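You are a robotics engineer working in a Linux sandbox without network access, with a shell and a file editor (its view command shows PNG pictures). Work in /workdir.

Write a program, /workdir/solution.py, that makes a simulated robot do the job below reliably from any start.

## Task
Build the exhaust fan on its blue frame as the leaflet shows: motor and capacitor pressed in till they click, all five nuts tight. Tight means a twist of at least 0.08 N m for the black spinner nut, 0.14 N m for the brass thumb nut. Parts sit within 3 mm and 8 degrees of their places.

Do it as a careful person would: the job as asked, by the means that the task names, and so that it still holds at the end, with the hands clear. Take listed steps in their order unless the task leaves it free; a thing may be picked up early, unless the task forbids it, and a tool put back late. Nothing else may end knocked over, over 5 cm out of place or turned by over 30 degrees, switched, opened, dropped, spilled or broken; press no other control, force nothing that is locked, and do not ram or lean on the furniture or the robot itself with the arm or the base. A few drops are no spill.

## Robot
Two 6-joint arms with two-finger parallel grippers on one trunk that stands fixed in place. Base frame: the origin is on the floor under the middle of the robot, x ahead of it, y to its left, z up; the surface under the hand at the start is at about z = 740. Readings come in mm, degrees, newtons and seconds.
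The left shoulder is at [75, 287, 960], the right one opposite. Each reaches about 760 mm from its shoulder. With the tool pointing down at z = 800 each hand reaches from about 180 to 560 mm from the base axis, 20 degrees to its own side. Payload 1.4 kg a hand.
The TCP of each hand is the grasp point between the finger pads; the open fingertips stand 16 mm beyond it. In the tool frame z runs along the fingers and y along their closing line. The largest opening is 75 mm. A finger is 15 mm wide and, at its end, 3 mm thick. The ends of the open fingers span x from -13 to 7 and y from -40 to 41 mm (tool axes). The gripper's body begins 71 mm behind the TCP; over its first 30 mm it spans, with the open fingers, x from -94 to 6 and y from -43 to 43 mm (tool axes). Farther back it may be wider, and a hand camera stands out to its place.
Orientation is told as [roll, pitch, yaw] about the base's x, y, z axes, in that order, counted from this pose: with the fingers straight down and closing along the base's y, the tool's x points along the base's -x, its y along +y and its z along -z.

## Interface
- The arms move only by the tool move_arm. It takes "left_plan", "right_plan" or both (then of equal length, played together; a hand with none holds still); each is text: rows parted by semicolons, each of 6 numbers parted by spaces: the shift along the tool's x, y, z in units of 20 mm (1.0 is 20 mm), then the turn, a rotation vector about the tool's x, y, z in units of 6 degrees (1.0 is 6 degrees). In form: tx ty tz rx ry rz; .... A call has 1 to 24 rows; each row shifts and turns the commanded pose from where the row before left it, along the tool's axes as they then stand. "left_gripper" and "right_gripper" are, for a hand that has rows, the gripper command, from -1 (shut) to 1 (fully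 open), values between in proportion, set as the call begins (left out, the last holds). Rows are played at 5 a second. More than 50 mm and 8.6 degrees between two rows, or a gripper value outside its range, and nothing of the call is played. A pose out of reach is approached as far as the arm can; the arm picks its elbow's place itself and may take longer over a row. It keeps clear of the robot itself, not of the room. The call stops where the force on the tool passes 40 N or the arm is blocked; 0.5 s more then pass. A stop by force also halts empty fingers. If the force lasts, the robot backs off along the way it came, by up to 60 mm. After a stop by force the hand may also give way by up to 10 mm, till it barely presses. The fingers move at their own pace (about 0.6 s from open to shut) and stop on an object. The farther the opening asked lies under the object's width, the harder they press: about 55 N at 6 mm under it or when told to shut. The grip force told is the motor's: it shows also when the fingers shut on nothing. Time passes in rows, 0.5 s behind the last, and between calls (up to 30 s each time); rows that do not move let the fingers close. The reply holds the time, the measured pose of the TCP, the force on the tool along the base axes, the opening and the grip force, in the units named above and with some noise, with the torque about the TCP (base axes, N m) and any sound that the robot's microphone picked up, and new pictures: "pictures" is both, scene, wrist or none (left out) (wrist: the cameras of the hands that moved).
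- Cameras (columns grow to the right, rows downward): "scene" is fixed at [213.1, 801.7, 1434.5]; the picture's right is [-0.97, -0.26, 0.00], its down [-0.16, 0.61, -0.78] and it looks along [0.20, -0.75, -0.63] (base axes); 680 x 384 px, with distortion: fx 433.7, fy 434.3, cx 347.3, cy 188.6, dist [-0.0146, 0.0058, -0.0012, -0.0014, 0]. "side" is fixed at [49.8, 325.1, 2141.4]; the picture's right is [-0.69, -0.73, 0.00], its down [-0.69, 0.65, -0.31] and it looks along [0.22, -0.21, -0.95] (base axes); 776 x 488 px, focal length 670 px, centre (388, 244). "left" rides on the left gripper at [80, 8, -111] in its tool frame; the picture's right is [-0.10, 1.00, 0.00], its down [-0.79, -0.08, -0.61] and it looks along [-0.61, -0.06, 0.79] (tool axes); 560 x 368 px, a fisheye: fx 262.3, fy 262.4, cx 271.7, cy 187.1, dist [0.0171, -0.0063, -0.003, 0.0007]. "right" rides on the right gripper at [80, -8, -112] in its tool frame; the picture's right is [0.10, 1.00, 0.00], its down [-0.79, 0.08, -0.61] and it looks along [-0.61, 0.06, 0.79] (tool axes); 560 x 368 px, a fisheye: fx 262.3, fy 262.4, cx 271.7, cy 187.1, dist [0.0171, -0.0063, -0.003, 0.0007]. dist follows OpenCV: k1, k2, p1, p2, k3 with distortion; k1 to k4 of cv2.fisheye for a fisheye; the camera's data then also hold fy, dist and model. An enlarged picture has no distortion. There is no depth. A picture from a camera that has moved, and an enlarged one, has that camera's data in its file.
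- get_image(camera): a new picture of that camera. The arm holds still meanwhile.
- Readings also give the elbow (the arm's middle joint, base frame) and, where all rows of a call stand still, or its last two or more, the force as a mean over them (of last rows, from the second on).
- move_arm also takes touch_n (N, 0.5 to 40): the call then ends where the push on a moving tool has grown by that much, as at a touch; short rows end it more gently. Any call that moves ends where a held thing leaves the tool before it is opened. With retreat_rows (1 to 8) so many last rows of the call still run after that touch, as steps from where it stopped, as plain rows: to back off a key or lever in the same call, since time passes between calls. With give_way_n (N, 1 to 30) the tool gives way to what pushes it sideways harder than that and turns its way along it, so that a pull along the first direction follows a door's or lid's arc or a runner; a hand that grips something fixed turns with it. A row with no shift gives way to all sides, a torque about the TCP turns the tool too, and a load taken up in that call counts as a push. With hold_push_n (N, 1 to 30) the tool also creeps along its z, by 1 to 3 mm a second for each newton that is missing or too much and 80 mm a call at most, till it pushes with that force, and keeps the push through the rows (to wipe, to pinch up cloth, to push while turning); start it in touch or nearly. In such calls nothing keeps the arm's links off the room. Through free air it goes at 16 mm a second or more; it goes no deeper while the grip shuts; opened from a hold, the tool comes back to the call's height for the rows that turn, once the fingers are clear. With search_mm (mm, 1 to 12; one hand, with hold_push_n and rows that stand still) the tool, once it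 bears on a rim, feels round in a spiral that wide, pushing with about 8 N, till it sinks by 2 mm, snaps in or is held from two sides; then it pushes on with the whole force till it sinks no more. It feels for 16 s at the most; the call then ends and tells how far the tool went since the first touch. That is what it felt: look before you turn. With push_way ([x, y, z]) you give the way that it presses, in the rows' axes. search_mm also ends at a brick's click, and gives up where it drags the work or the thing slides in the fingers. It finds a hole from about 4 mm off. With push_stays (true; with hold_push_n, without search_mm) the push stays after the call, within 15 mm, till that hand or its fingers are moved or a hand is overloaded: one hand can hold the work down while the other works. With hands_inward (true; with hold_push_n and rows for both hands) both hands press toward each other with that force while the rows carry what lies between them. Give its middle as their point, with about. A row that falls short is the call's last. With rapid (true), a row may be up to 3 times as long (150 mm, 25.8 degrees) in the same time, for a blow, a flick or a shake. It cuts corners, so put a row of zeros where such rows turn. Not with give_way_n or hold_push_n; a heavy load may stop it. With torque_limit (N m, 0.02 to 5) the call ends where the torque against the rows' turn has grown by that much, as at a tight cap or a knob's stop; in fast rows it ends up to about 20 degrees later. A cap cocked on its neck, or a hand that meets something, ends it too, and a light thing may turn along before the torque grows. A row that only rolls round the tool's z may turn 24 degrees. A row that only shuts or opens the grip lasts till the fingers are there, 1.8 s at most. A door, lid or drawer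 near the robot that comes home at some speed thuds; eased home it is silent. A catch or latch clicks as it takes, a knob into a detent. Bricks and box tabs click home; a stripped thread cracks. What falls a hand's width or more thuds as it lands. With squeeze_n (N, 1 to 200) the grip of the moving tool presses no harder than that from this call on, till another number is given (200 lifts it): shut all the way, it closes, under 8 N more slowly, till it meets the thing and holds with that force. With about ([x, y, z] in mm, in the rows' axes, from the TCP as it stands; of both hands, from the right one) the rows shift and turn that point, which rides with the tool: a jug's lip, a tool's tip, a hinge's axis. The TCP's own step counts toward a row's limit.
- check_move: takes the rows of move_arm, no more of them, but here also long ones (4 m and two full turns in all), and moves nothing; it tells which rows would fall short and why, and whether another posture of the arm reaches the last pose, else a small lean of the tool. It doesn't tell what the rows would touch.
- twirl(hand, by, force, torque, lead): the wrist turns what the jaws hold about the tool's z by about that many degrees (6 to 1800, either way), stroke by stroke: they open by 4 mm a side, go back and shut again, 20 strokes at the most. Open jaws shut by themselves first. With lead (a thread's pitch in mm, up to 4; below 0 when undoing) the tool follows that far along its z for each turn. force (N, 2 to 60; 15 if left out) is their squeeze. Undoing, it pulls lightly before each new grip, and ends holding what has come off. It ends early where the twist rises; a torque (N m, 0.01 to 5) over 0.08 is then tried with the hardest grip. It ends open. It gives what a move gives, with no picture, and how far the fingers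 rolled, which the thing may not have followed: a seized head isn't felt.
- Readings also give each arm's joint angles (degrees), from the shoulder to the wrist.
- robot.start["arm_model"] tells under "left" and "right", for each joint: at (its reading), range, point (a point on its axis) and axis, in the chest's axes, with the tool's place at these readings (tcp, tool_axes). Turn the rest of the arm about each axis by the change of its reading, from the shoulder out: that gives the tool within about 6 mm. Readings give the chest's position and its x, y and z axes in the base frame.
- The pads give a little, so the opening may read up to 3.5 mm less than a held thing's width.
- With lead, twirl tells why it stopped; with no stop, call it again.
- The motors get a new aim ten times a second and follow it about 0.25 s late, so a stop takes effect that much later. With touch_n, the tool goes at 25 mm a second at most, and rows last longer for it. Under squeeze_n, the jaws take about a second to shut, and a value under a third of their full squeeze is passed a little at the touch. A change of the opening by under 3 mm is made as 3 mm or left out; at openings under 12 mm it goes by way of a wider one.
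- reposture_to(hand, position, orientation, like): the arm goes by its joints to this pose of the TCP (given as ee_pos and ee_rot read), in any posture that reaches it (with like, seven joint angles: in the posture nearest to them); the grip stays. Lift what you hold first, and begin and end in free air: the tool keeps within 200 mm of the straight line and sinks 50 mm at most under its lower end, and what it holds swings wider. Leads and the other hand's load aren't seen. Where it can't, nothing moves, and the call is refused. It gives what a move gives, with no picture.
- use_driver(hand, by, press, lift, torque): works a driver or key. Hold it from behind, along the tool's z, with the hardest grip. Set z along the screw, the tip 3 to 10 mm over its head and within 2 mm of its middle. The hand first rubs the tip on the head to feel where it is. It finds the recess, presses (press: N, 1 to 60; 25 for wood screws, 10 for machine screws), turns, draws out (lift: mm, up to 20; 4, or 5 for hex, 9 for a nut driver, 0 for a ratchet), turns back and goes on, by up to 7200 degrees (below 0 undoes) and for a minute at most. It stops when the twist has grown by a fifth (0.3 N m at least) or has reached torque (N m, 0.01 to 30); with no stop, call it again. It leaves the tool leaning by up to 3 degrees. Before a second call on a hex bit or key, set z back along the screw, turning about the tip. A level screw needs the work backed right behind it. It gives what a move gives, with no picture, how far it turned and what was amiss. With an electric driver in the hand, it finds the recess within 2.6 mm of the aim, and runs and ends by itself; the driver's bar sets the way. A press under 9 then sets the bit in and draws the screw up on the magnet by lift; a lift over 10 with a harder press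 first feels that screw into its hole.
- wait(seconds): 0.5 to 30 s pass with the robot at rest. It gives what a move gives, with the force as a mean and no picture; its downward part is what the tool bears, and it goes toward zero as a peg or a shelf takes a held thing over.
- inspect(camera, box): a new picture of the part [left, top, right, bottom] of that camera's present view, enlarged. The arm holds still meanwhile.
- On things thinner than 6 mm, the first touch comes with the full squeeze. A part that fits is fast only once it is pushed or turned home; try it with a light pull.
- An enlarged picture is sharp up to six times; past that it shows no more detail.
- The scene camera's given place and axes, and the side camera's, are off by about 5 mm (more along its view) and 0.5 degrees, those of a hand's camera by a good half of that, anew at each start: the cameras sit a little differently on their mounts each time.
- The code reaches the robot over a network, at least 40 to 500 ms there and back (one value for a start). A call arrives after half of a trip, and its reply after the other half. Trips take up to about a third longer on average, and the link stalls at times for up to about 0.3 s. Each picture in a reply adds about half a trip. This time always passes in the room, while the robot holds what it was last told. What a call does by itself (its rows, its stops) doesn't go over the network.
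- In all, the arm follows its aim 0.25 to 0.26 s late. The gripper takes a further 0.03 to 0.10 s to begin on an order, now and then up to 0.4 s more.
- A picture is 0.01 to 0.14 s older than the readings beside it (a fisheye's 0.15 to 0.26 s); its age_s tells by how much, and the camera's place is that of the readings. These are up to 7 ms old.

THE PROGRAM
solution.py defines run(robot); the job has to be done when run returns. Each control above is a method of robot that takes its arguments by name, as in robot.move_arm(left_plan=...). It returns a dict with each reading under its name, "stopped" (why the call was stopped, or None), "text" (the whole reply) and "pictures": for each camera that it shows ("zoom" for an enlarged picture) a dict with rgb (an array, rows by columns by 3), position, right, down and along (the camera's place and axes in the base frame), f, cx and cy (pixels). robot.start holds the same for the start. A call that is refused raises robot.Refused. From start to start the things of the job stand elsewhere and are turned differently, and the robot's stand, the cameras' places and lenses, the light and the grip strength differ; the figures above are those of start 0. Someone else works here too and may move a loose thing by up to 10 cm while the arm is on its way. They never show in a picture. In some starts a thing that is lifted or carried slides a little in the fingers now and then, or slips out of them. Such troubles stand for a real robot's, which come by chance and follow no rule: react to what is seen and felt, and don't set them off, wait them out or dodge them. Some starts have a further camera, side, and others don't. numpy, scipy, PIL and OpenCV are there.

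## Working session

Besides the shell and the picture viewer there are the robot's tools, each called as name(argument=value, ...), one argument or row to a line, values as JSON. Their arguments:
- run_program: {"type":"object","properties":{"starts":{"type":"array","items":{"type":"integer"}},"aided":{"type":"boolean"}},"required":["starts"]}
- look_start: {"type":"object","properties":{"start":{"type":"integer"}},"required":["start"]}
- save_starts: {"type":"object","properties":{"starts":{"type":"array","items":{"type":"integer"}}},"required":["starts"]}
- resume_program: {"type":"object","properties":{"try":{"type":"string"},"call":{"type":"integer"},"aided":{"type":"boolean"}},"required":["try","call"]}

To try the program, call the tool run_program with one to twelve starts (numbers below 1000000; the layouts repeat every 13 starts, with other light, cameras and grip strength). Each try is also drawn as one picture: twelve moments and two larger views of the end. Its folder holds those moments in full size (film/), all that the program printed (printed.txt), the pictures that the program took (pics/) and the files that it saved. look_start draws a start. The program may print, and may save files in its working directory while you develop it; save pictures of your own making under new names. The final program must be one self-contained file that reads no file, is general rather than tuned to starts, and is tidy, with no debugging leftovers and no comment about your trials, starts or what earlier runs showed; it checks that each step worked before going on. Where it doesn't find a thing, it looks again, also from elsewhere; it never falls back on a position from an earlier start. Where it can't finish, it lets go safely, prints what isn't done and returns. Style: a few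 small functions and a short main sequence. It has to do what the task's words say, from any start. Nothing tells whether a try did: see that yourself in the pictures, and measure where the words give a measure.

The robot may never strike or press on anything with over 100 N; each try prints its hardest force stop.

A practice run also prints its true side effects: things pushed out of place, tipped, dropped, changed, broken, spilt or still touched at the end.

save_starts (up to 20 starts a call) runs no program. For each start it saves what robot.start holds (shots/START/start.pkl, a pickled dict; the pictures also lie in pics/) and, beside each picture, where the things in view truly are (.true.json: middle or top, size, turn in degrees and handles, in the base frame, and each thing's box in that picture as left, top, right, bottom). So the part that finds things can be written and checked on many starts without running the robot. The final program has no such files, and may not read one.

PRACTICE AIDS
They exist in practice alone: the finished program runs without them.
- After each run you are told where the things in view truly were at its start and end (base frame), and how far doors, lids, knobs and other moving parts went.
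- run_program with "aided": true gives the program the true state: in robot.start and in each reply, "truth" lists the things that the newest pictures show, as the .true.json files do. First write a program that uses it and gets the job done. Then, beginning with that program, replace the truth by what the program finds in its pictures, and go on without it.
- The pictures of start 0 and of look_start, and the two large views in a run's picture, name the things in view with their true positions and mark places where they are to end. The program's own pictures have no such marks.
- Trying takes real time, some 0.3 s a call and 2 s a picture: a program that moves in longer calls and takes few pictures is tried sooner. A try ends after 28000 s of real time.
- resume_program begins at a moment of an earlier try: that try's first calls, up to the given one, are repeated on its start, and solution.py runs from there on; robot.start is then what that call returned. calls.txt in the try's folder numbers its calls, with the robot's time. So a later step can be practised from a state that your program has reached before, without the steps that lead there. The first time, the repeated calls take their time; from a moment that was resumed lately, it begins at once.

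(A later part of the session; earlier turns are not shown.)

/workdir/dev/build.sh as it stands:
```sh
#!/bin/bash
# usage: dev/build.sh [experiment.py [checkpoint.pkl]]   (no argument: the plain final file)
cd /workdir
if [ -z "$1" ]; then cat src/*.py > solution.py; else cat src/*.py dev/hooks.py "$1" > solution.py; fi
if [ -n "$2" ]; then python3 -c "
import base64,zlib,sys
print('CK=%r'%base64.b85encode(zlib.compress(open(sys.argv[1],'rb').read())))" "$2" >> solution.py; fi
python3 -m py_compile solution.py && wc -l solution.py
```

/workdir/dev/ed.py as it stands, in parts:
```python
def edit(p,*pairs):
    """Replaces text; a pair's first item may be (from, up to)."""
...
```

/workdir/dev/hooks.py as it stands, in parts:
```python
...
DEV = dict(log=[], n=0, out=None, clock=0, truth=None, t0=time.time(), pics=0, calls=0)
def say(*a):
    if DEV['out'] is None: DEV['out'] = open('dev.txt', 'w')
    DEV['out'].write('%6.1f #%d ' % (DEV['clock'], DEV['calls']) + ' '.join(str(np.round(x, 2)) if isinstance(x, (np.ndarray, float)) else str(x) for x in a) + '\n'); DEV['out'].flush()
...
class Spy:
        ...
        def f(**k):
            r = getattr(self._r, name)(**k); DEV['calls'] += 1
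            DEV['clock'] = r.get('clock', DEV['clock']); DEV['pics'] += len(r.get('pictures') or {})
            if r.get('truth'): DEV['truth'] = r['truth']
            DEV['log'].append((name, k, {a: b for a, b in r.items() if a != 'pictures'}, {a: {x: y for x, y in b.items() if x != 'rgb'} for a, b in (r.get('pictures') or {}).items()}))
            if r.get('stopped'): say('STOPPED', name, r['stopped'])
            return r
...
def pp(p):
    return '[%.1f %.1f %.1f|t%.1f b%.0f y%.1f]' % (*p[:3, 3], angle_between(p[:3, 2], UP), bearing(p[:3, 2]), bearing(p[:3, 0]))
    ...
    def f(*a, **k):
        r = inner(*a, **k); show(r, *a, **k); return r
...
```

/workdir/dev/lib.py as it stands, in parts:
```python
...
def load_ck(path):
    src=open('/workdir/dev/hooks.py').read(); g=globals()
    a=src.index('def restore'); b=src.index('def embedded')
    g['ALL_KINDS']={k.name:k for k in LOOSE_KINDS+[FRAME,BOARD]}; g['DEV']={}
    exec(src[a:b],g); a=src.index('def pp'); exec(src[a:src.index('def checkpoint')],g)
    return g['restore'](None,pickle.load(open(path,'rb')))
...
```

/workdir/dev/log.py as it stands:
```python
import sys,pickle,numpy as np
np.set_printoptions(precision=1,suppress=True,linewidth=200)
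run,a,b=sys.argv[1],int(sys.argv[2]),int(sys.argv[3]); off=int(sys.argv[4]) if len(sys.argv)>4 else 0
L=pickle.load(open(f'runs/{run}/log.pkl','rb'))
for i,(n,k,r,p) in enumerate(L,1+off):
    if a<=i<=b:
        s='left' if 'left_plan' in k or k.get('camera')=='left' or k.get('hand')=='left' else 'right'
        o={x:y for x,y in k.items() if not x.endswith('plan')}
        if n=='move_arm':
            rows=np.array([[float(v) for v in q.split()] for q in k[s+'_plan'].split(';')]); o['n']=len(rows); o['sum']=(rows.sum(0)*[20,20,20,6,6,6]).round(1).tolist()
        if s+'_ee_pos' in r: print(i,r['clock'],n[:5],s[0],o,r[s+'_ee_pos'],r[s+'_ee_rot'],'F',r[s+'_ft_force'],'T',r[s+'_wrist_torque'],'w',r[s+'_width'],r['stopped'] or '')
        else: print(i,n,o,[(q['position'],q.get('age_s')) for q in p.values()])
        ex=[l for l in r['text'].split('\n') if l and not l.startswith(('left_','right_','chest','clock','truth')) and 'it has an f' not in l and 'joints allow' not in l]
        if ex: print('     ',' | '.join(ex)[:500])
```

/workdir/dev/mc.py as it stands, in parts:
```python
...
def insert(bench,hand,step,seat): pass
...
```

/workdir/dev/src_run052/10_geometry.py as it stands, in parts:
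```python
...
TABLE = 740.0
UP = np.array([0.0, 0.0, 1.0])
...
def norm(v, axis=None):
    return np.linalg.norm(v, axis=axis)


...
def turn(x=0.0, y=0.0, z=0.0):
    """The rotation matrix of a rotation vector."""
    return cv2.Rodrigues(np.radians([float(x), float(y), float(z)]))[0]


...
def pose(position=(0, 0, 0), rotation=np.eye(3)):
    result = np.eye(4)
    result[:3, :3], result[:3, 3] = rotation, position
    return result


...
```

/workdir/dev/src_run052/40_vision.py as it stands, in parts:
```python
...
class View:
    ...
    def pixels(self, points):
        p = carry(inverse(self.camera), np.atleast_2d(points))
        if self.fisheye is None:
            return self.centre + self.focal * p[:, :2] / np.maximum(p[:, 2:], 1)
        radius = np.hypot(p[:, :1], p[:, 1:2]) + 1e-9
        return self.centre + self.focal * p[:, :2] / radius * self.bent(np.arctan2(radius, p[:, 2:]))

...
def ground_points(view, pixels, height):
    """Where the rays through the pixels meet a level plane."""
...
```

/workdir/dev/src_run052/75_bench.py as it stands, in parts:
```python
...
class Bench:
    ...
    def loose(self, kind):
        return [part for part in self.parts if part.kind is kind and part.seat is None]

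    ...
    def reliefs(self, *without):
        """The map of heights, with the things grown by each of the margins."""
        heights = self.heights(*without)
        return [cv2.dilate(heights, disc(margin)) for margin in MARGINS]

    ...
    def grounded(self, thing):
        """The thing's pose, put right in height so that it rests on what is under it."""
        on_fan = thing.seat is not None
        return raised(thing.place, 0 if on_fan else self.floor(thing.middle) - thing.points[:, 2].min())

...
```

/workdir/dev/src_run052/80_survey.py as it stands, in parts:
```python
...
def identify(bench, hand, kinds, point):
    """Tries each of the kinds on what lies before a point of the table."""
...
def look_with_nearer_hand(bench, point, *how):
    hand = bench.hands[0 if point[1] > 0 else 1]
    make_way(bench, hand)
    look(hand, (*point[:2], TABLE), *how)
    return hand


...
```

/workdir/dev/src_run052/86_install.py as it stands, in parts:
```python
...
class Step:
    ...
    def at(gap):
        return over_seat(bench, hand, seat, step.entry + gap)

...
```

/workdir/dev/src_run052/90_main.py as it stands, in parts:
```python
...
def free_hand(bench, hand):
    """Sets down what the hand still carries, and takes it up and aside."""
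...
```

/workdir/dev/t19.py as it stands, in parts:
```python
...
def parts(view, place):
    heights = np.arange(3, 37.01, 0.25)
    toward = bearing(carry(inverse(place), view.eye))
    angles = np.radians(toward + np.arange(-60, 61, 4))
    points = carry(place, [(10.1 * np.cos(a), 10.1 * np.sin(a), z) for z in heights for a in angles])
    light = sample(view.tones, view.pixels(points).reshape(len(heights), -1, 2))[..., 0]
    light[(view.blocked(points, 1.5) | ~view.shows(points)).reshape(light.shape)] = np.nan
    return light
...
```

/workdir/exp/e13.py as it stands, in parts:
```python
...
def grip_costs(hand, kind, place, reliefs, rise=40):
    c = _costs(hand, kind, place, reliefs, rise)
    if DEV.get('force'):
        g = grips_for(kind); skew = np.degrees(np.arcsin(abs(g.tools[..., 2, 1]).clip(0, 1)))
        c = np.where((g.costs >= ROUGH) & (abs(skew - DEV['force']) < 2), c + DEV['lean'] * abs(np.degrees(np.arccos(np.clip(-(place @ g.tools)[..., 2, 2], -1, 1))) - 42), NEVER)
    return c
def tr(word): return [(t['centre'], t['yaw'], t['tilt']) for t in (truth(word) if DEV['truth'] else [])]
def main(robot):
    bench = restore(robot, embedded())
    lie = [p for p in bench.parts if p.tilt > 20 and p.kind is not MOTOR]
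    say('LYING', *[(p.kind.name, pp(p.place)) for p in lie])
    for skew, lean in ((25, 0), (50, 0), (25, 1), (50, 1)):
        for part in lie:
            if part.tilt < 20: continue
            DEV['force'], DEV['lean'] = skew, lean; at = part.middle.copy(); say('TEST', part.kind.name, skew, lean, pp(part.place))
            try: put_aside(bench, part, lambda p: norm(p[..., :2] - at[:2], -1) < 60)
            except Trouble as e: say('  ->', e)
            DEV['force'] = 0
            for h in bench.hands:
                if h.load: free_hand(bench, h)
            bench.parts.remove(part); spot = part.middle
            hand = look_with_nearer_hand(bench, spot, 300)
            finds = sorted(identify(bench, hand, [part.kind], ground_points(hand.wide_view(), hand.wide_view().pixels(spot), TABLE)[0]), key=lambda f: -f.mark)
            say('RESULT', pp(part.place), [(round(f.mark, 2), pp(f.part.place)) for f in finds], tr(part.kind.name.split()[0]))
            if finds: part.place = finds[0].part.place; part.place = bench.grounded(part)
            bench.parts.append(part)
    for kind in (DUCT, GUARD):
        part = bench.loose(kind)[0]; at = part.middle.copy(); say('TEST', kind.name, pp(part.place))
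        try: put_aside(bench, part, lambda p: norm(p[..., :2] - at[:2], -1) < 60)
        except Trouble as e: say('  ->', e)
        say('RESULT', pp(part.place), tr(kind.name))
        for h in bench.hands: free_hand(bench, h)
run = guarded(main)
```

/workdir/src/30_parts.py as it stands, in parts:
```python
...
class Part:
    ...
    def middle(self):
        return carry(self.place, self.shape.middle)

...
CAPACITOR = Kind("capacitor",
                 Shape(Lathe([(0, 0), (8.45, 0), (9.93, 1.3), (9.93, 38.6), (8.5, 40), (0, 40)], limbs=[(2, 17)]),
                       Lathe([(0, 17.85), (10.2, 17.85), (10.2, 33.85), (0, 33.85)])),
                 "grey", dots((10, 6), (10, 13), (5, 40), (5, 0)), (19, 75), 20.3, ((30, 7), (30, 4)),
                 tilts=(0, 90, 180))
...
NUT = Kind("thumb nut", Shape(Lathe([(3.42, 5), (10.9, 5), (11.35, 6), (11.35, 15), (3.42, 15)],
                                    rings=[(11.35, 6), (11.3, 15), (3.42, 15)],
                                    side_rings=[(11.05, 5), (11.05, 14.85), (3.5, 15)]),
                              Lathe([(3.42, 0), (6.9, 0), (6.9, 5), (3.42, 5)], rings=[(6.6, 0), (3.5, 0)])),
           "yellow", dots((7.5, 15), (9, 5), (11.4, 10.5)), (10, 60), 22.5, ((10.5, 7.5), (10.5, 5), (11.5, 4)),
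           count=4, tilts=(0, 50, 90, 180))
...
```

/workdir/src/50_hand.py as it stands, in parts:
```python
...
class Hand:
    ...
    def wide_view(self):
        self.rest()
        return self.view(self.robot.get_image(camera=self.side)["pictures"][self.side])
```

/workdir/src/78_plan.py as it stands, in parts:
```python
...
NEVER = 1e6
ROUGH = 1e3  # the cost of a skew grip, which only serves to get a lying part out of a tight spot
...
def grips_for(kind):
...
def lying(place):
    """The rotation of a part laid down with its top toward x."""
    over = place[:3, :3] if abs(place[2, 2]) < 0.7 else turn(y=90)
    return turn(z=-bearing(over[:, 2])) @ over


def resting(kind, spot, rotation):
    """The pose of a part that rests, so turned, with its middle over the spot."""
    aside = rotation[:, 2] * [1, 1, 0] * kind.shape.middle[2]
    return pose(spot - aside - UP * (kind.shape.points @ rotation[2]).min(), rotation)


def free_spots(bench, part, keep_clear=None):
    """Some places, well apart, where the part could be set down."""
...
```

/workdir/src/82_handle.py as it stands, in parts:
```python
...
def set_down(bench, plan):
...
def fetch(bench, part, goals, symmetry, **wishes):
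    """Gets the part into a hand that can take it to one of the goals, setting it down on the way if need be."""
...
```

resume_program(
  try="052_start852843",
  call=95,
  aided=true,
)

```text
start 852843: the program ran to its end; ended at 644 s after 177 calls; force stops 0; side effects: none; picture: runs/053_start852843/film.png
truly, at the start (base frame, mm): blue exhaust fan frame middle [521.0, -34.0, 791.0], turned -91.0 degrees; yellow shaft collar middle [265.0, -224.0, 746.0], turned -147.0 degrees; small red rotor middle [334.0, -19.0, 755.0], turned -22.0 degrees; cream duct ring middle [392.0, 157.0, 756.0], turned -94.0 degrees; small black guard middle [598.0, 176.0, 759.0], turned -1.0 degrees; long spacer middle [418.0, -185.0, 786.0], turned 90.0 degrees; long spacer middle [418.0, -235.0, 786.0], turned 90.0 degrees; long spacer middle [418.0, -285.0, 786.0], turned 90.0 degrees; long spacer middle [418.0, -335.0, 786.0], turned 90.0 degrees; small grey motor middle [520.0, -200.0, 762.0], turned -42.0 degrees; small round capacitor middle [694.0, -295.0, 750.0], turned -148.0 degrees; black spinner nut middle [638.0, -165.0, 749.0], turned 99.0 degrees; brass thumb nut middle [499.0, -354.0, 747.0], turned -90.0 degrees; brass thumb nut middle [565.0, -284.0, 747.0], turned 91.0 degrees; brass thumb nut middle [285.0, -176.0, 751.0], turned -87.0 degrees; brass thumb nut middle [456.0, -283.0, 750.0], turned 138.0 degrees
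truly, at the end (base frame, mm): blue exhaust fan frame middle [521.0, -34.0, 791.0], turned -91.0 degrees; yellow shaft collar middle [265.0, -224.0, 746.0], turned -147.0 degrees; small red rotor middle [334.0, -19.0, 755.0], turned -22.0 degrees; cream duct ring middle [621.0, -414.0, 756.0], turned 178.0 degrees; small black guard middle [394.0, 167.0, 759.0], turned -2.0 degrees; long spacer middle [418.0, -185.0, 786.0], turned 90.0 degrees; long spacer middle [418.0, -235.0, 786.0], turned 90.0 degrees; long spacer middle [418.0, -285.0, 786.0], turned 90.0 degrees; long spacer middle [418.0, -335.0, 786.0], turned 90.0 degrees; small grey motor middle [520.0, -200.0, 762.0], turned -42.0 degrees; small round capacitor middle [694.0, -295.0, 750.0], turned -148.0 degrees; black spinner nut middle [638.0, -165.0, 749.0], turned 99.0 degrees; brass thumb nut middle [499.0, -354.0, 747.0], turned -90.0 degrees; brass thumb nut middle [565.0, -284.0, 747.0], turned 91.0 degrees; brass thumb nut middle [495.0, -294.0, 752.0], turned 55.0 degrees; brass thumb nut middle [456.0, -283.0, 750.0], turned 138.0 degrees
```

```bash
cd /workdir && cut -c1-230 runs/053_start852843/dev.txt | grep -v "sink\|examine\|credence"
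```

```text
   0.0 #95 LYING ('thumb nut', '[448.2 -277.7 745.5|t52.2 b3 y-0.1]') ('thumb nut', '[294.7 -168.3 751.4|t90.3 b-176 y49.6]') ('capacitor', '[707.3 -301.6 750.3|t90.2 b124 y11.7]')
   0.0 #95 TEST thumb nut 25 0 [448.2 -277.7 745.5|t52.2 b3 y-0.1]
   0.0 #95 TROUBLE no grip takes the thumb nut to its place ['<module>', 'run', 'main', 'put_aside', 'fetch', 'plan_move']
   0.0 #95   -> no grip takes the thumb nut to its place
 206.7 #100 RESULT [448.2 -277.7 745.5|t52.2 b3 y-0.1] [(np.float64(0.67), '[445.9 -276.7 746.6|t52.7 b3 y-12.2]')] [([499.0, -354.0, 747.0], -90.0, 0), ([565.0, -284.0, 747.0], 91.0, 0), ([285.0, -176.0, 751.0], -87.0, 90), ([456
 206.7 #100 TEST thumb nut 25 0 [294.7 -168.3 751.4|t90.3 b-176 y49.6]
 206.7 #100 PLAN thumb nut left final [294.7 -168.3 751.4|t90.3 b-176 y49.6] -> [491.5 272.5 751.4|t90.3 b-176 y92.6] w 24.23 lean 10 -> 0 j [-59.  58.  67.  41.  -5. -88.] [ -2.  53.  77.  45.  -1. -30.]
 250.6 #115 STOPPED move_arm stopped in row 6 (left hand): the held thing left the tool; the commanded pose is now the measured one
 250.6 #115 TROUBLE the thumb nut has slipped out of the fingers ['run', 'main', 'put_aside', 'fetch', 'pick', 'check_load']
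 250.6 #115   -> the thumb nut has slipped out of the fingers
 265.3 #124 RESULT [285.7 -177.6 787.6|t89.6 b-176 y-163.2] [(np.float64(0.64), '[285.8 -180.8 752.0|t90.0 b-173 y-97.4]')] [([499.0, -354.0, 747.0], -90.0, 0), ([565.0, -284.0, 747.0], 91.0, 0), ([284.0, -183.0, 752.0], -85.0, 90
 265.3 #124 TEST capacitor 25 0 [707.3 -301.6 750.3|t90.2 b124 y11.7]
 265.3 #124 TROUBLE no grip takes the capacitor to its place ['<module>', 'run', 'main', 'put_aside', 'fetch', 'plan_move']
 265.3 #124   -> no grip takes the capacitor to its place
 287.2 #129 RESULT [707.3 -301.6 750.3|t90.2 b124 y11.7] [(np.float64(0.64), '[703.3 -297.4 748.6|t90.1 b125 y9.7]')] [([694.0, -295.0, 750.0], -148.0, 90)]
 287.2 #129 TEST thumb nut 50 0 [445.9 -276.7 745.6|t52.7 b3 y-12.2]
 287.2 #129 TROUBLE no grip takes the thumb nut to its place ['<module>', 'run', 'main', 'put_aside', 'fetch', 'plan_move']
 287.2 #129   -> no grip takes the thumb nut to its place
 313.8 #134 RESULT [445.9 -276.7 745.6|t52.7 b3 y-12.2] [(np.float64(0.63), '[446.8 -276.7 747.1|t52.5 b3 y12.2]')] [([499.0, -354.0, 747.0], -90.0, 0), ([565.0, -284.0, 747.0], 91.0, 0), ([284.0, -183.0, 752.0], -85.0, 90), ([456
 313.8 #134 TEST thumb nut 50 0 [285.8 -180.8 751.3|t90.0 b-173 y-97.4]
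 313.8 #134 PLAN thumb nut right final [285.8 -180.8 751.3|t90.0 b-173 y-97.4] -> [515.4 -261.1 751.3|t90.0 b-173 y97.2] w 22.71 lean 20 -> 0 j [ 42.  35. 119.  37. -17. -11.] [  8.  58.  68.  54.  -1. -46.]
 349.5 #148   picked thumb nut width 14.6 force [ 2.7  3.2 -3. ] held [-5.05 -5.75 13.58] nominal [-4.82 -5.75 12.3 ]
 355.3 #151   load share 0.22 held [-5.05 -5.75 13.58] [ 98.47  26.25 -83.95] width 14.3
 365.8 #158 TROUBLE the thumb nut may not lie the way it was put ['_run_code', '<module>', 'run', 'main', 'put_aside', 'set_down']
 365.8 #158   -> the thumb nut may not lie the way it was put
 369.9 #163 RESULT [515.4 -261.1 751.3|t90.0 b-173 y97.2] [] [([499.0, -354.0, 747.0], -90.0, 0), ([565.0, -284.0, 747.0], 91.0, 0), ([495.0, -294.0, 752.0], 55.0, 90), ([456.0, -283.0, 750.0], 138.0, 52)]
 369.9 #163 TEST capacitor 50 0 [703.3 -297.4 750.2|t90.1 b125 y9.7]
 369.9 #163 TROUBLE no grip takes the capacitor to its place ['<module>', 'run', 'main', 'put_aside', 'fetch', 'plan_move']
 369.9 #163   -> no grip takes the capacitor to its place
 389.8 #168 RESULT [703.3 -297.4 750.2|t90.1 b125 y9.7] [(np.float64(0.63), '[703.4 -299.9 748.6|t90.1 b125 y6.6]')] [([694.0, -295.0, 750.0], -148.0, 90)]
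 389.8 #168 TEST thumb nut 25 1 [446.8 -276.7 745.6|t52.5 b3 y12.2]
 389.8 #168 TROUBLE no grip takes the thumb nut to its place ['<module>', 'run', 'main', 'put_aside', 'fetch', 'plan_move']
 389.8 #168   -> no grip takes the thumb nut to its place
 417.3 #173 RESULT [446.8 -276.7 745.6|t52.5 b3 y12.2] [(np.float64(0.66), '[446.6 -277.4 747.7|t52.5 b3 y-12.1]')] [([499.0, -354.0, 747.0], -90.0, 0), ([565.0, -284.0, 747.0], 91.0, 0), ([495.0, -294.0, 752.0], 55.0, 90), ([456.
 417.3 #173 TEST thumb nut 25 1 [515.4 -261.1 751.3|t90.0 b-173 y97.2]
 417.3 #173 PLAN thumb nut right final [515.4 -261.1 751.3|t90.0 b-173 y97.2] -> [381.4 -105.1 751.3|t90.0 b-173 y97.2] w 24.23 lean 30 -> 30 j [  1.  39. 107.   7.  13. -25.] [ 31.  26. 132.  -9.  -1.   2.]
 444.6 #176 TROUBLE the thumb nut is not where it was ['<module>', 'run', 'main', 'put_aside', 'fetch', 'pick']
 444.6 #176   -> the thumb nut is not where it was
 449.3 #181 RESULT [515.4 -261.1 751.3|t90.0 b-173 y97.2] [] [([499.0, -354.0, 747.0], -90.0, 0), ([565.0, -284.0, 747.0], 91.0, 0), ([495.0, -294.0, 752.0], 55.0, 90), ([456.0, -283.0, 750.0], 138.0, 52)]
 449.3 #181 TEST capacitor 25 1 [703.4 -299.9 750.2|t90.1 b125 y6.6]
 449.3 #181 TROUBLE no grip takes the capacitor to its place ['<module>', 'run', 'main', 'put_aside', 'fetch', 'plan_move']
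 449.3 #181   -> no grip takes the capacitor to its place
 469.7 #186 RESULT [703.4 -299.9 750.2|t90.1 b125 y6.6] [(np.float64(0.63), '[703.1 -300.5 748.6|t90.1 b125 y-106.6]')] [([694.0, -295.0, 750.0], -148.0, 90)]
 469.7 #186 TEST thumb nut 50 1 [446.6 -277.4 745.6|t52.5 b3 y-12.1]
 469.7 #186 TROUBLE no grip takes the thumb nut to its place ['<module>', 'run', 'main', 'put_aside', 'fetch', 'plan_move']
 469.7 #186   -> no grip takes the thumb nut to its place
 495.9 #191 RESULT [446.6 -277.4 745.6|t52.5 b3 y-12.1] [(np.float64(0.65), '[446.5 -277.2 747.6|t52.5 b3 y-0.1]')] [([499.0, -354.0, 747.0], -90.0, 0), ([565.0, -284.0, 747.0], 91.0, 0), ([495.0, -294.0, 752.0], 55.0, 90), ([456.
 495.9 #191 TEST thumb nut 50 1 [515.4 -261.1 751.3|t90.0 b-173 y97.2]
 495.9 #191 PLAN thumb nut right final [515.4 -261.1 751.3|t90.0 b-173 y97.2] -> [381.4 -105.1 751.3|t90.0 b-173 y97.2] w 22.71 lean 45 -> 45 j [ -6.  41. 109.   5.  38. -52.] [ 23.  27. 143. -30.  22. -23.]
 526.6 #195 TROUBLE the thumb nut is not where it was ['<module>', 'run', 'main', 'put_aside', 'fetch', 'pick']
 526.6 #195   -> the thumb nut is not where it was
 532.1 #200 RESULT [515.4 -261.1 751.3|t90.0 b-173 y97.2] [] [([499.0, -354.0, 747.0], -90.0, 0), ([565.0, -284.0, 747.0], 91.0, 0), ([495.0, -294.0, 752.0], 55.0, 90), ([456.0, -283.0, 750.0], 138.0, 52)]
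 532.1 #200 TEST capacitor 50 1 [703.1 -300.5 750.2|t90.1 b125 y-106.6]
 532.1 #200 TROUBLE no grip takes the capacitor to its place ['<module>', 'run', 'main', 'put_aside', 'fetch', 'plan_move']
 532.1 #200   -> no grip takes the capacitor to its place
 551.4 #205 RESULT [703.1 -300.5 750.2|t90.1 b125 y-106.6] [(np.float64(0.62), '[702.9 -300.7 749.0|t90.2 b125 y-106.5]')] [([694.0, -295.0, 750.0], -148.0, 90)]
 551.4 #205 TEST duct [377.5 170.1 740.9|t0.8 b-35 y87.2]
 551.4 #205 PLAN duct right final [377.5 170.1 740.9|t0.8 b-35 y87.2] -> [620.0 -402.0 740.0|t0.0 b0 y0.0] w 19.0 lean 25 -> 25 j [ 60.  55.  69.  33.  11. -22.] [-4. 61. 58. 36.  0. -1.]
 575.4 #224   picked duct width 17.9 force [ 0.   0.2 -4.4] held [ 14.12 -70.5   39.85] nominal [ 13.31 -70.5   39.85]
 584.5 #228   load share 0.82 held [ 15.78 -70.43  41.27] [-0.08 25.58  0.28] width 17.9
 594.5 #237   SET DOWN duct [623.1 -404.1 740.1|t0.4 b126 y0.2] off [ 3.1 -2.1  0.1 -0.3 -0.2  0.2]
 594.5 #237   PUT ASIDE duct
 594.5 #237 RESULT [623.1 -404.1 740.1|t0.4 b126 y0.2] [([621.0, -414.0, 756.0], 178.0, 0)]
 600.2 #239 TEST guard [591.4 188.6 740.7|t0.5 b-80 y0.5]
 600.2 #239 PLAN guard left final [591.4 188.6 740.7|t0.5 b-80 y0.5] -> [384.0 176.0 740.0|t0.0 b0 y0.0] w 43.0 lean 25 -> 25 j [-12.  57.  65.  32. -12.  27.] [-20.  20. 132.   0. -10.  19.]
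 621.9 #257   picked guard width 42.4 force [ 1.5 -0.3 -4. ] held [14.78  0.   40.63] nominal [13.95  0.   40.21]
 628.0 #260   load share 0.74 held [17.51  0.04 41.7 ] [ -8.99  24.33 -39.56] width 42.4
 638.1 #270   SET DOWN guard [385.7 174.0 740.5|t0.1 b-89 y-0.4] off [ 1.7 -2.   0.5  0.1  0.  -0.4]
 638.1 #270   PUT ASIDE guard
 638.1 #270 RESULT [385.7 174.0 740.5|t0.1 b-89 y-0.4] [([394.0, 167.0, 759.0], -2.0, 0)]
 643.5 #272 END pics 51 real 602 cpu 254
```

View /workdir/runs/053_start852843/film.png

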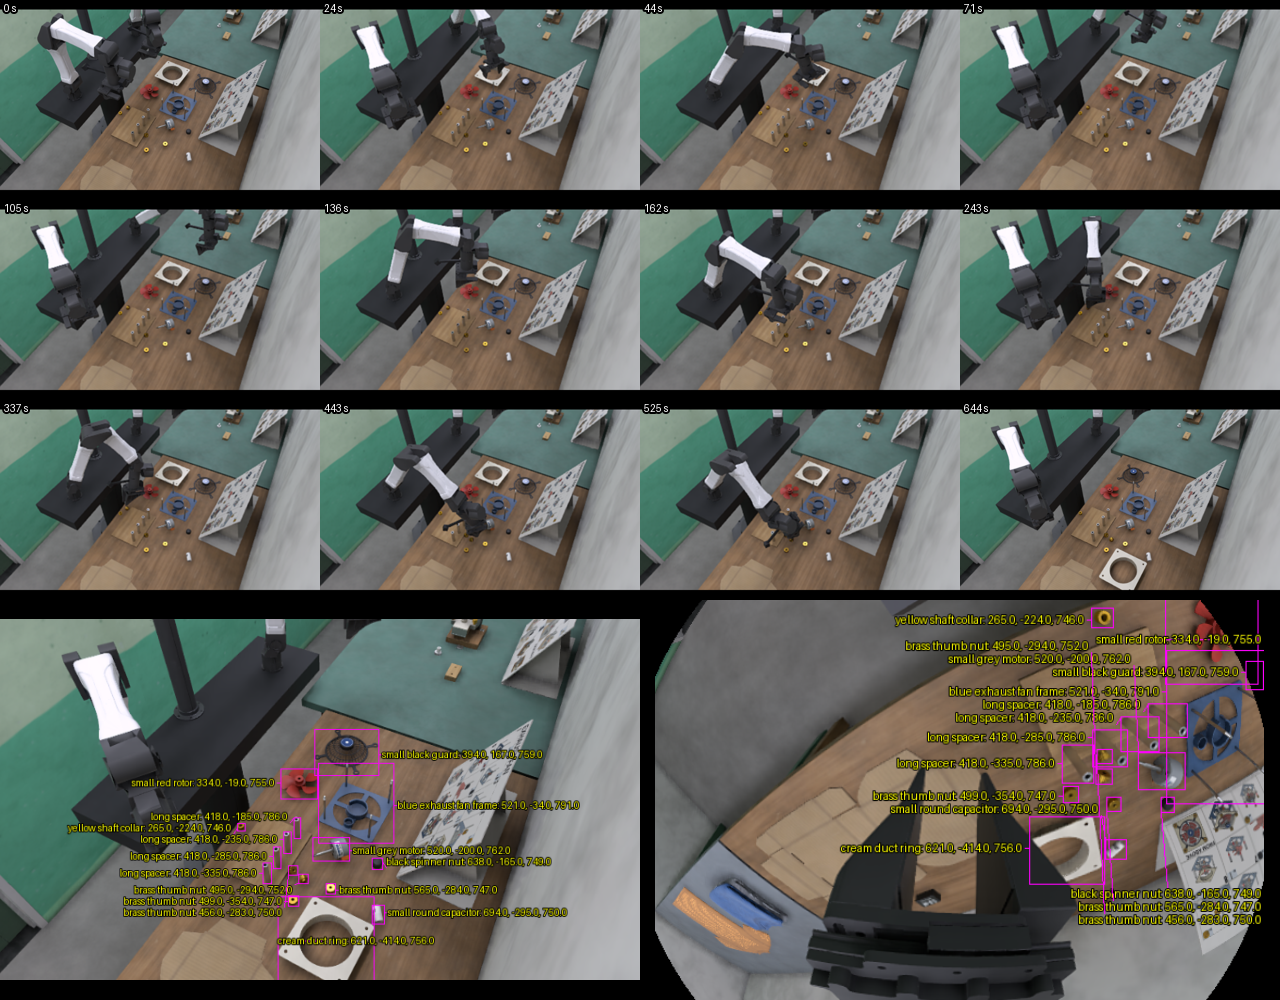

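```bash
cd /workdir && export OMP_NUM_THREADS=1 OPENBLAS_NUM_THREADS=1 && sed -n '/#100 PLAN/,/#115   ->/p' runs/053_start852843/dev.txt | cut -c1-200; python3 dev/log.py 053_start852843 18 20 0 | cut -c1-260; cat > dev/t61.py <<'E'
exec(open('/workdir/dev/lib.py').read())
b=load_ck('/workdir/runs/052_start852843/ck_95_j2.pkl')
p=b.loose(CAPACITOR)[0]; G=grips_for(p.kind); R=b.reliefs(p); h=b.hands[1]
print((G.costs[:,0]<NEVER).sum(),((G.costs[:,0]>=ROUGH)&(G.costs[:,0]<NEVER)).sum(),len(G.costs))
for x in (620,660,680,700,720,740):
  row=[]
  for yaw in range(0,180,15):
    pl=pose((x,-300,750.2),turn(z=yaw)@turn(y=90))@pose(-20*UP)
    c=grip_costs(h,p.kind,pl,R).min(); row.append('.' if c<ROUGH else 'r' if c<NEVER else 'X')
  print(x,''.join(row))
for kind,tilt in ((NUT,90),(NUT,52)):
 for x in (620,660,680,700,720,740):
  row=[]
  for yaw in range(0,360,15):
    pl=resting(kind,np.array([x,-300,740.]),turn(z=yaw)@turn(y=tilt))
    c=grip_costs(h,kind,pl,R).min(); row.append('.' if c<ROUGH else 'r' if c<NEVER else 'X')
  print(tilt,x,''.join(row))
E
python3 dev/t61.py
```

```text
 206.7 #100 PLAN thumb nut left final [294.7 -168.3 751.4|t90.3 b-176 y49.6] -> [491.5 272.5 751.4|t90.3 b-176 y92.6] w 24.23 lean 10 -> 0 j [-59.  58.  67.  41.  -5. -88.] [ -2.  53.  77.  45.  -1. -
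 239.6 #105   examine thumb nut mark 0.65 [287.5 -173.4 752.0|t89.9 b-176 y126.7] moved [-7.2 -5.1  0.6 -0.1  0.4  0.4]
 242.9 #109   examine thumb nut mark 0.64 [285.2 -175.0 751.6|t89.8 b-176 y133.0] moved [-2.3 -1.6  0.3  0.   0.  -0.3]
 245.9 #112   sink 3 left [ 0.45 -0.47 -0.82 -0.04  0.25 -0.02]
 250.6 #115 STOPPED move_arm stopped in row 6 (left hand): the held thing left the tool; the commanded pose is now the measured one
 250.6 #115 TROUBLE the thumb nut has slipped out of the fingers ['run', 'main', 'put_aside', 'fetch', 'pick', 'check_load']
 250.6 #115   -> the thumb nut has slipped out of the fingers
18 247.1 move_ l {'left_gripper': -1.0, 'n': 1, 'sum': [0.0, 0.0, 0.0, 0.0, 0.0, 0.0]} [270.3, -196.2, 775.2] [-13.9, 5.2, 27.4] F [0.0, 0.5, 2.8] T [0.09, -0.03, 0.01] w 23.4 
19 247.9 move_ l {'n': 1, 'sum': [0.0, 0.0, 0.0, 0.0, 0.0, 0.0]} [270.3, -196.2, 775.2] [-13.9, 5.2, 27.4] F [0.5, 0.4, 2.8] T [0.15, -0.06, 0.0] w 23.4 
20 250.6 move_ l {'n': 6, 'sum': [4.0, -9.0, -38.6, 0.0, -0.0, 0.0]} [270.9, -195.5, 811.0] [-13.7, 5.2, 27.4] F [-4.8, 9.7, 0.4] T [-0.04, -0.03, 0.01] w 0.0 stopped in row 6 (left hand): the held thing left the tool; the commanded pose is now the measured on
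      stopped in row 6 (left hand): the held thing left the tool; the commanded pose is now the measured one
292 168 292
620 ............
660 ....r.......
680 ....r.....r.
700 ...rr.....r.
720 ...r.rX..r..
740 XXXXXXX.XXXX
90 620 ........................
90 660 ....r...................
90 680 ....r...........r.....r.
90 700 ...rr...........r.......
90 720 ...r.rX..r.....r.rX..r..
90 740 X.XXXXX.XXXXX.XXXXX.XXXX
52 620 ........................
52 660 .......r.........r......
52 680 ......rrr.......rrr.r...
52 700 .....rrrrr......rrrrr...
52 720 ....rrrrrX.....rrrrrr...
52 740 X..XXXXXXXXXX.XrXXXXXXXX
```

```bash
cd /workdir && python3 - <<'E'
import sys; sys.path.insert(0,'/workdir/dev'); from ed import edit
edit('exp/e13.py',(('    lie = [p for','run = guarded'),'''    cap = bench.loose(CAPACITOR)[0]; nut = [p for p in bench.loose(NUT) if 40 < p.tilt < 60][0]
    for part, spot, yaw in ((cap, (600, -390), 65), (nut, (560, -390), 70)):
        plan = fetch(bench, part, [resting(part.kind, np.r_[spot, TABLE], turn(z=yaw) @ lying(part.place))], 0)
        try: set_down(bench, plan)
        except Trouble as e: say('  ->', e)
        for skew, lean in ((25, 1), (50, 1), (25, 1), (25, 0)):
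            if part.tilt < 20: continue
            DEV['force'], DEV['lean'] = skew, lean; at = part.middle.copy(); say('TEST', part.kind.name, skew, lean, pp(part.place))
            goals = [resting(part.kind, s, turn(z=y) @ lying(part.place)) for s in free_spots(bench, part, lambda p: norm(p[..., :2] - at[:2], -1) < 60) for y in range(0, 360, 30)]
            try: set_down(bench, fetch(bench, part, goals, 0))
            except Trouble as e: say('  ->', e)
            DEV['force'] = 0
            for h in bench.hands:
                if h.load: free_hand(bench, h)
            bench.parts.remove(part); spot = part.middle
            hand = look_with_nearer_hand(bench, spot, 300); hand.wide_view()
            say('TRUE', sorted(tr(part.kind.name.split()[0]), key=lambda t: norm(np.array(t[0]) - spot))[:1])
            near = min((np.array(t[0]) for t in tr(part.kind.name.split()[0])), key=lambda t: norm(t - spot), default=spot) + (5, 5, 0)
            view = hand.wide_view()
            finds = sorted(identify(bench, hand, [part.kind], ground_points(view, view.pixels(near), TABLE)[0]), key=lambda f: -f.mark)
            say('RESULT', pp(part.place), [(round(f.mark, 2), pp(f.part.place)) for f in finds])
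            if finds: part.place = finds[0].part.place; part.place = bench.grounded(part)
            bench.parts.append(part)
'''))
E
dev/build.sh exp/e13.py runs/052_start852843/ck_95_j2.pkl
```

```text
2469 solution.py
```

resume_program(
  try="052_start852843",
  call=95,
  aided=true,
)

```text
start 852843: the program ran to its end; ended at 839 s after 286 calls; force stops 0; side effects: none; picture: runs/054_start852843/film.png
truly, at the start (base frame, mm): blue exhaust fan frame middle [521.0, -34.0, 791.0], turned -91.0 degrees; yellow shaft collar middle [265.0, -224.0, 746.0], turned -147.0 degrees; small red rotor middle [334.0, -19.0, 755.0], turned -22.0 degrees; cream duct ring middle [392.0, 157.0, 756.0], turned -94.0 degrees; small black guard middle [598.0, 176.0, 759.0], turned -1.0 degrees; long spacer middle [418.0, -185.0, 786.0], turned 90.0 degrees; long spacer middle [418.0, -235.0, 786.0], turned 90.0 degrees; long spacer middle [418.0, -285.0, 786.0], turned 90.0 degrees; long spacer middle [418.0, -335.0, 786.0], turned 90.0 degrees; small grey motor middle [520.0, -200.0, 762.0], turned -42.0 degrees; small round capacitor middle [694.0, -295.0, 750.0], turned -148.0 degrees; black spinner nut middle [638.0, -165.0, 749.0], turned 99.0 degrees; brass thumb nut middle [499.0, -354.0, 747.0], turned -90.0 degrees; brass thumb nut middle [565.0, -284.0, 747.0], turned 91.0 degrees; brass thumb nut middle [285.0, -176.0, 751.0], turned -87.0 degrees; brass thumb nut middle [456.0, -283.0, 750.0], turned 138.0 degrees
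truly, at the end (base frame, mm): blue exhaust fan frame middle [521.0, -34.0, 791.0], turned -91.0 degrees; yellow shaft collar middle [265.0, -224.0, 746.0], turned -147.0 degrees; small red rotor middle [334.0, -19.0, 755.0], turned -22.0 degrees; cream duct ring middle [392.0, 157.0, 756.0], turned -94.0 degrees; small black guard middle [598.0, 176.0, 759.0], turned -1.0 degrees; long spacer middle [418.0, -185.0, 786.0], turned 90.0 degrees; long spacer middle [418.0, -235.0, 786.0], turned 90.0 degrees; long spacer middle [418.0, -285.0, 786.0], turned 90.0 degrees; long spacer middle [418.0, -335.0, 786.0], turned 90.0 degrees; small grey motor middle [520.0, -200.0, 762.0], turned -42.0 degrees; small round capacitor middle [417.0, 270.0, 750.0], turned 173.0 degrees; black spinner nut middle [638.0, -165.0, 749.0], turned 99.0 degrees; brass thumb nut middle [499.0, -354.0, 747.0], turned -90.0 degrees; brass thumb nut middle [565.0, -284.0, 747.0], turned 91.0 degrees; brass thumb nut middle [285.0, -176.0, 751.0], turned -87.0 degrees; brass thumb nut middle [317.0, -110.0, 752.0], turned -92.0 degrees
```

```bash
cd /workdir && cut -c1-200 runs/054_start852843/dev.txt | grep -v "sink\|examine\|credence"
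```

```text
   0.0 #95 PLAN capacitor right final [707.3 -301.6 750.3|t90.2 b124 y11.7] -> [591.5 -408.1 750.3|t90.2 b65 y-47.8] w 41.52 lean 46 -> 46 j [ 2. 66. 64.  5. -7.  8.] [ -1.  59.  73.  24. -41.  58.]
 213.1 #112   picked capacitor width 18.7 force [ 0.1 -0.5 -3.4] held [ -8.42 -15.32  21.94] nominal [ -9.09 -15.32  21.39]
 219.1 #115   load share 0.10 held [ -8.42 -15.32  21.94] [  56.6    63.68 -137.21] width 18.2
 231.1 #124 TROUBLE the capacitor may not lie the way it was put ['_run_module_as_main', '_run_code', '<module>', 'run', 'main', 'set_down']
 231.1 #124   -> the capacitor may not lie the way it was put
 231.1 #124 TEST capacitor 25 1 [591.5 -408.1 750.3|t90.2 b65 y-47.8]
 231.1 #124 PLAN capacitor right final [591.5 -408.1 750.3|t90.2 b65 y-47.8] -> [318.0 -125.3 750.3|t90.2 b120 y7.2] w 33.74 lean 45 -> 45 j [-19.  56.  79.  16.  35. -46.] [ 20.  24. 140.  -1.  42. -
 269.1 #128 TROUBLE the capacitor is not where it was ['_run_module_as_main', '_run_code', '<module>', 'run', 'main', 'fetch', 'pick']
 269.1 #128   -> the capacitor is not where it was
 274.3 #131 TRUE [([609.0, -420.0, 750.0], 19.0, 90)]
 274.3 #133 RESULT [591.5 -408.1 750.3|t90.2 b65 y-47.8] [(np.float64(0.66), '[616.2 -429.8 749.6|t90.4 b110 y-134.4]')]
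 274.3 #133 TEST capacitor 50 1 [616.2 -429.8 750.4|t90.4 b110 y-134.4]
 274.3 #133 PLAN capacitor right final [616.2 -429.8 750.4|t90.4 b110 y-134.4] -> [392.0 -117.3 750.4|t90.4 b120 y-124.7] w 41.52 lean 45 -> 45 j [-10.  51.  94.  -9.  -9.   9.] [ 43.  29. 133. -13. -
 319.5 #146 TROUBLE the fingers missed the capacitor ['_run_code', '<module>', 'run', 'main', 'fetch', 'pick', 'grasp']
 319.5 #146   -> the fingers missed the capacitor
 331.0 #152 TRUE [([636.0, -435.0, 750.0], 59.0, 90)]
 331.0 #154 RESULT [616.6 -430.3 747.2|t90.5 b110 y-119.1] [(np.float64(0.71), '[653.6 -437.5 749.5|t90.0 b151 y66.0]')]
 331.0 #154 TEST capacitor 25 1 [653.6 -437.5 750.2|t90.0 b151 y66.0]
 331.0 #154 PLAN capacitor right final [653.6 -437.5 750.2|t90.0 b151 y66.0] -> [399.3 -110.0 750.2|t90.0 b150 y65.1] w 33.74 lean 45 -> 45 j [-15.  56.  83.  -4.   6.  -5.] [ 42.  29. 137. -20. -32. 
 380.5 #171   picked capacitor width 19.0 force [ 1.4  0.3 -4.5] held [-13.88  -8.45  24.46] nominal [-12.82  -8.45  25.12]
 389.0 #175   load share 0.12 held [-13.88  -8.45  24.46] [  63.69   34.47 -154.27] width 19.0
 402.5 #185 TROUBLE the capacitor may not lie the way it was put ['_run_module_as_main', '_run_code', '<module>', 'run', 'main', 'set_down']
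 402.5 #185   -> the capacitor may not lie the way it was put
 407.3 #188 TRUE [([396.0, -102.0, 750.0], 84.0, 90)]
 407.3 #190 RESULT [399.3 -110.0 750.2|t90.0 b150 y65.1] [(np.float64(0.66), '[409.9 -97.9 749.6|t89.7 b175 y114.8]')]
 407.3 #190 TEST capacitor 25 0 [409.9 -97.9 750.1|t89.7 b175 y114.8]
 407.3 #190 PLAN capacitor left final [409.9 -97.9 750.1|t89.7 b175 y114.8] -> [390.0 262.7 750.1|t89.7 b60 y-0.5] w 33.74 lean 15 -> 15 j [-61.  63.  63.  48.  14. 100.] [ 10.  37. 113.  29. -15. -74
 464.5 #208   picked capacitor width 19.0 force [ 1.9 -2.5 -4.1] held [16.79  8.45 13.95] nominal [17.51  8.45 13.99]
 475.9 #212   load share 0.14 held [16.79  8.45 13.95] [-21.31  73.42  16.18] width 19.0
 485.8 #219 TROUBLE the capacitor may not lie the way it was put ['_run_module_as_main', '_run_code', '<module>', 'run', 'main', 'set_down']
 485.8 #219   -> the capacitor may not lie the way it was put
 491.1 #222 TRUE [([417.0, 270.0, 750.0], 173.0, 90)]
 491.1 #224 RESULT [390.0 262.7 750.1|t89.7 b60 y-0.5] [(np.float64(0.71), '[399.1 262.0 749.8|t89.8 b85 y10.6]')]
 491.1 #224 PLAN thumb nut right final [448.2 -277.7 745.5|t52.2 b3 y-0.1] -> [558.0 -395.6 745.5|t52.2 b70 y24.4] w 22.5 lean 14 -> 10 j [ -2.  54.  77.  53.  12. -14.] [ -4.  61.  63.  48.  -6. -64.
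 530.2 #241   picked thumb nut width 21.6 force [ 0.7 -0.2 -3.5] held [ 8.53  0.   19.29] nominal [ 8.04  0.   18.05]
 540.2 #245   load share 0.65 held [ 9.37  0.12 20.21] [ 8.9  50.32 18.89] width 21.6
 550.9 #255   SET DOWN thumb nut [564.5 -396.8 745.5|t45.5 b59 y25.6] off [ 6.5 -1.2 -0.   8.3  2.  -6.1]
 550.9 #255 TEST thumb nut 25 1 [564.5 -396.8 745.5|t45.5 b59 y25.6]
 550.9 #255 PLAN thumb nut right final [564.5 -396.8 745.5|t45.5 b59 y25.6] -> [392.5 -107.8 751.3|t90.0 b150 y-120.0] w 24.23 lean 35 -> 21 j [-16.  50.  88.  15.  21. -32.] [ 45.  51.  90.  52. -18.
 602.4 #270   picked thumb nut width 23.4 force [ 2.4 -0.3 -4.3] held [ 7.79 -3.17 14.14] nominal [ 6.57 -3.17 14.06]
 610.5 #274   load share 0.62 held [ 8.05 -3.91 13.97] [ 20.67  74.48 -15.53] width 23.4
 619.7 #282 TROUBLE the thumb nut may not lie the way it was put ['_run_module_as_main', '_run_code', '<module>', 'run', 'main', 'set_down']
 619.7 #282   -> the thumb nut may not lie the way it was put
 625.3 #285 TRUE [([397.0, -103.0, 751.0], 59.0, 90)]
 625.3 #287 RESULT [392.5 -107.8 751.3|t90.0 b150 y-120.0] [(np.float64(0.61), '[397.7 -100.3 751.7|t88.7 b151 y-158.9]')]
 625.3 #287 TEST thumb nut 50 1 [397.7 -100.3 751.2|t88.7 b151 y-158.9]
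 625.3 #287 PLAN thumb nut right final [397.7 -100.3 751.2|t88.7 b151 y-158.9] -> [304.5 -116.3 751.2|t88.7 b-150 y-99.6] w 22.71 lean 43 -> 43 j [ 34.  28. 140. -30. -10.  12.] [ 22.  20. 151. -18.  
 674.4 #303   picked thumb nut width 14.8 force [ 0.4 -1.1 -5.3] held [-2.47 -5.75 12.56] nominal [-3.41 -5.75 12.71]
 680.3 #306   load share 0.28 held [-2.47 -5.75 12.56] [  56.4    64.01 -137.19] width 14.8
 690.6 #313 TROUBLE the thumb nut may not lie the way it was put ['_run_module_as_main', '_run_code', '<module>', 'run', 'main', 'set_down']
 690.6 #313   -> the thumb nut may not lie the way it was put
 695.5 #316 TRUE [([306.0, -114.0, 752.0], 80.0, 90)]
 695.5 #318 RESULT [304.5 -116.3 751.2|t88.7 b-150 y-99.6] [(np.float64(0.53), '[292.4 -109.9 751.1|t88.4 b-9 y-79.9]')]
 695.5 #318 TEST thumb nut 25 1 [292.4 -109.9 751.2|t88.4 b-9 y-79.9]
 695.5 #318 PLAN thumb nut right final [292.4 -109.9 751.2|t88.4 b-9 y-79.9] -> [497.7 -263.5 751.2|t88.4 b-120 y156.2] w 24.23 lean 27 -> 31 j [30. 56. 83. 65.  9. 13.] [-14.  59.  78.  52.  28.  83.
 743.1 #332   picked thumb nut width 22.9 force [ 0.6 -0.1 -4.1] held [ 5.7   3.17 14.95] nominal [ 5.89  3.17 15.7 ]
 751.1 #336   load share 0.59 held [ 4.34  3.04 14.47] [-17.09  61.39  21.65] width 22.9
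 761.1 #344 TROUBLE the thumb nut may not lie the way it was put ['_run_module_as_main', '_run_code', '<module>', 'run', 'main', 'set_down']
 761.1 #344   -> the thumb nut may not lie the way it was put
 766.9 #347 TRUE [([495.0, -272.0, 752.0], -33.0, 90)]
 766.9 #349 RESULT [497.7 -263.5 751.2|t88.4 b-120 y156.2] [(np.float64(0.52), '[488.5 -271.5 751.1|t89.9 b59 y41.2]')]
 766.9 #349 TEST thumb nut 25 0 [488.5 -271.5 751.3|t89.9 b59 y41.2]
 766.9 #349 PLAN thumb nut right final [488.5 -271.5 751.3|t89.9 b59 y41.2] -> [300.5 -108.0 751.3|t89.9 b-0 y-18.0] w 24.23 lean 0 -> 0 j [  7.  57.  71.  52.  -1. -25.] [ 30.  32. 118.  30.  -1.  58
 815.7 #365   picked thumb nut width 23.4 force [ 1.6 -0.9 -3.8] held [ 8.08 -3.17  9.17] nominal [ 6.8  -3.17  9.3 ]
 822.0 #368   load share 0.62 held [ 6.35 -4.   13.34] [ 19.76  85.   -18.46] width 23.4
 834.3 #376 TROUBLE the thumb nut may not lie the way it was put ['_run_module_as_main', '_run_code', '<module>', 'run', 'main', 'set_down']
 834.3 #376   -> the thumb nut may not lie the way it was put
 838.9 #379 TRUE [([317.0, -110.0, 752.0], -92.0, 90)]
 838.9 #381 RESULT [300.5 -108.0 751.3|t89.9 b-0 y-18.0] [(np.float64(0.64), '[303.2 -106.0 750.8|t90.1 b-1 y170.5]')]
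 838.9 #381 END pics 52 real 792 cpu 382
```

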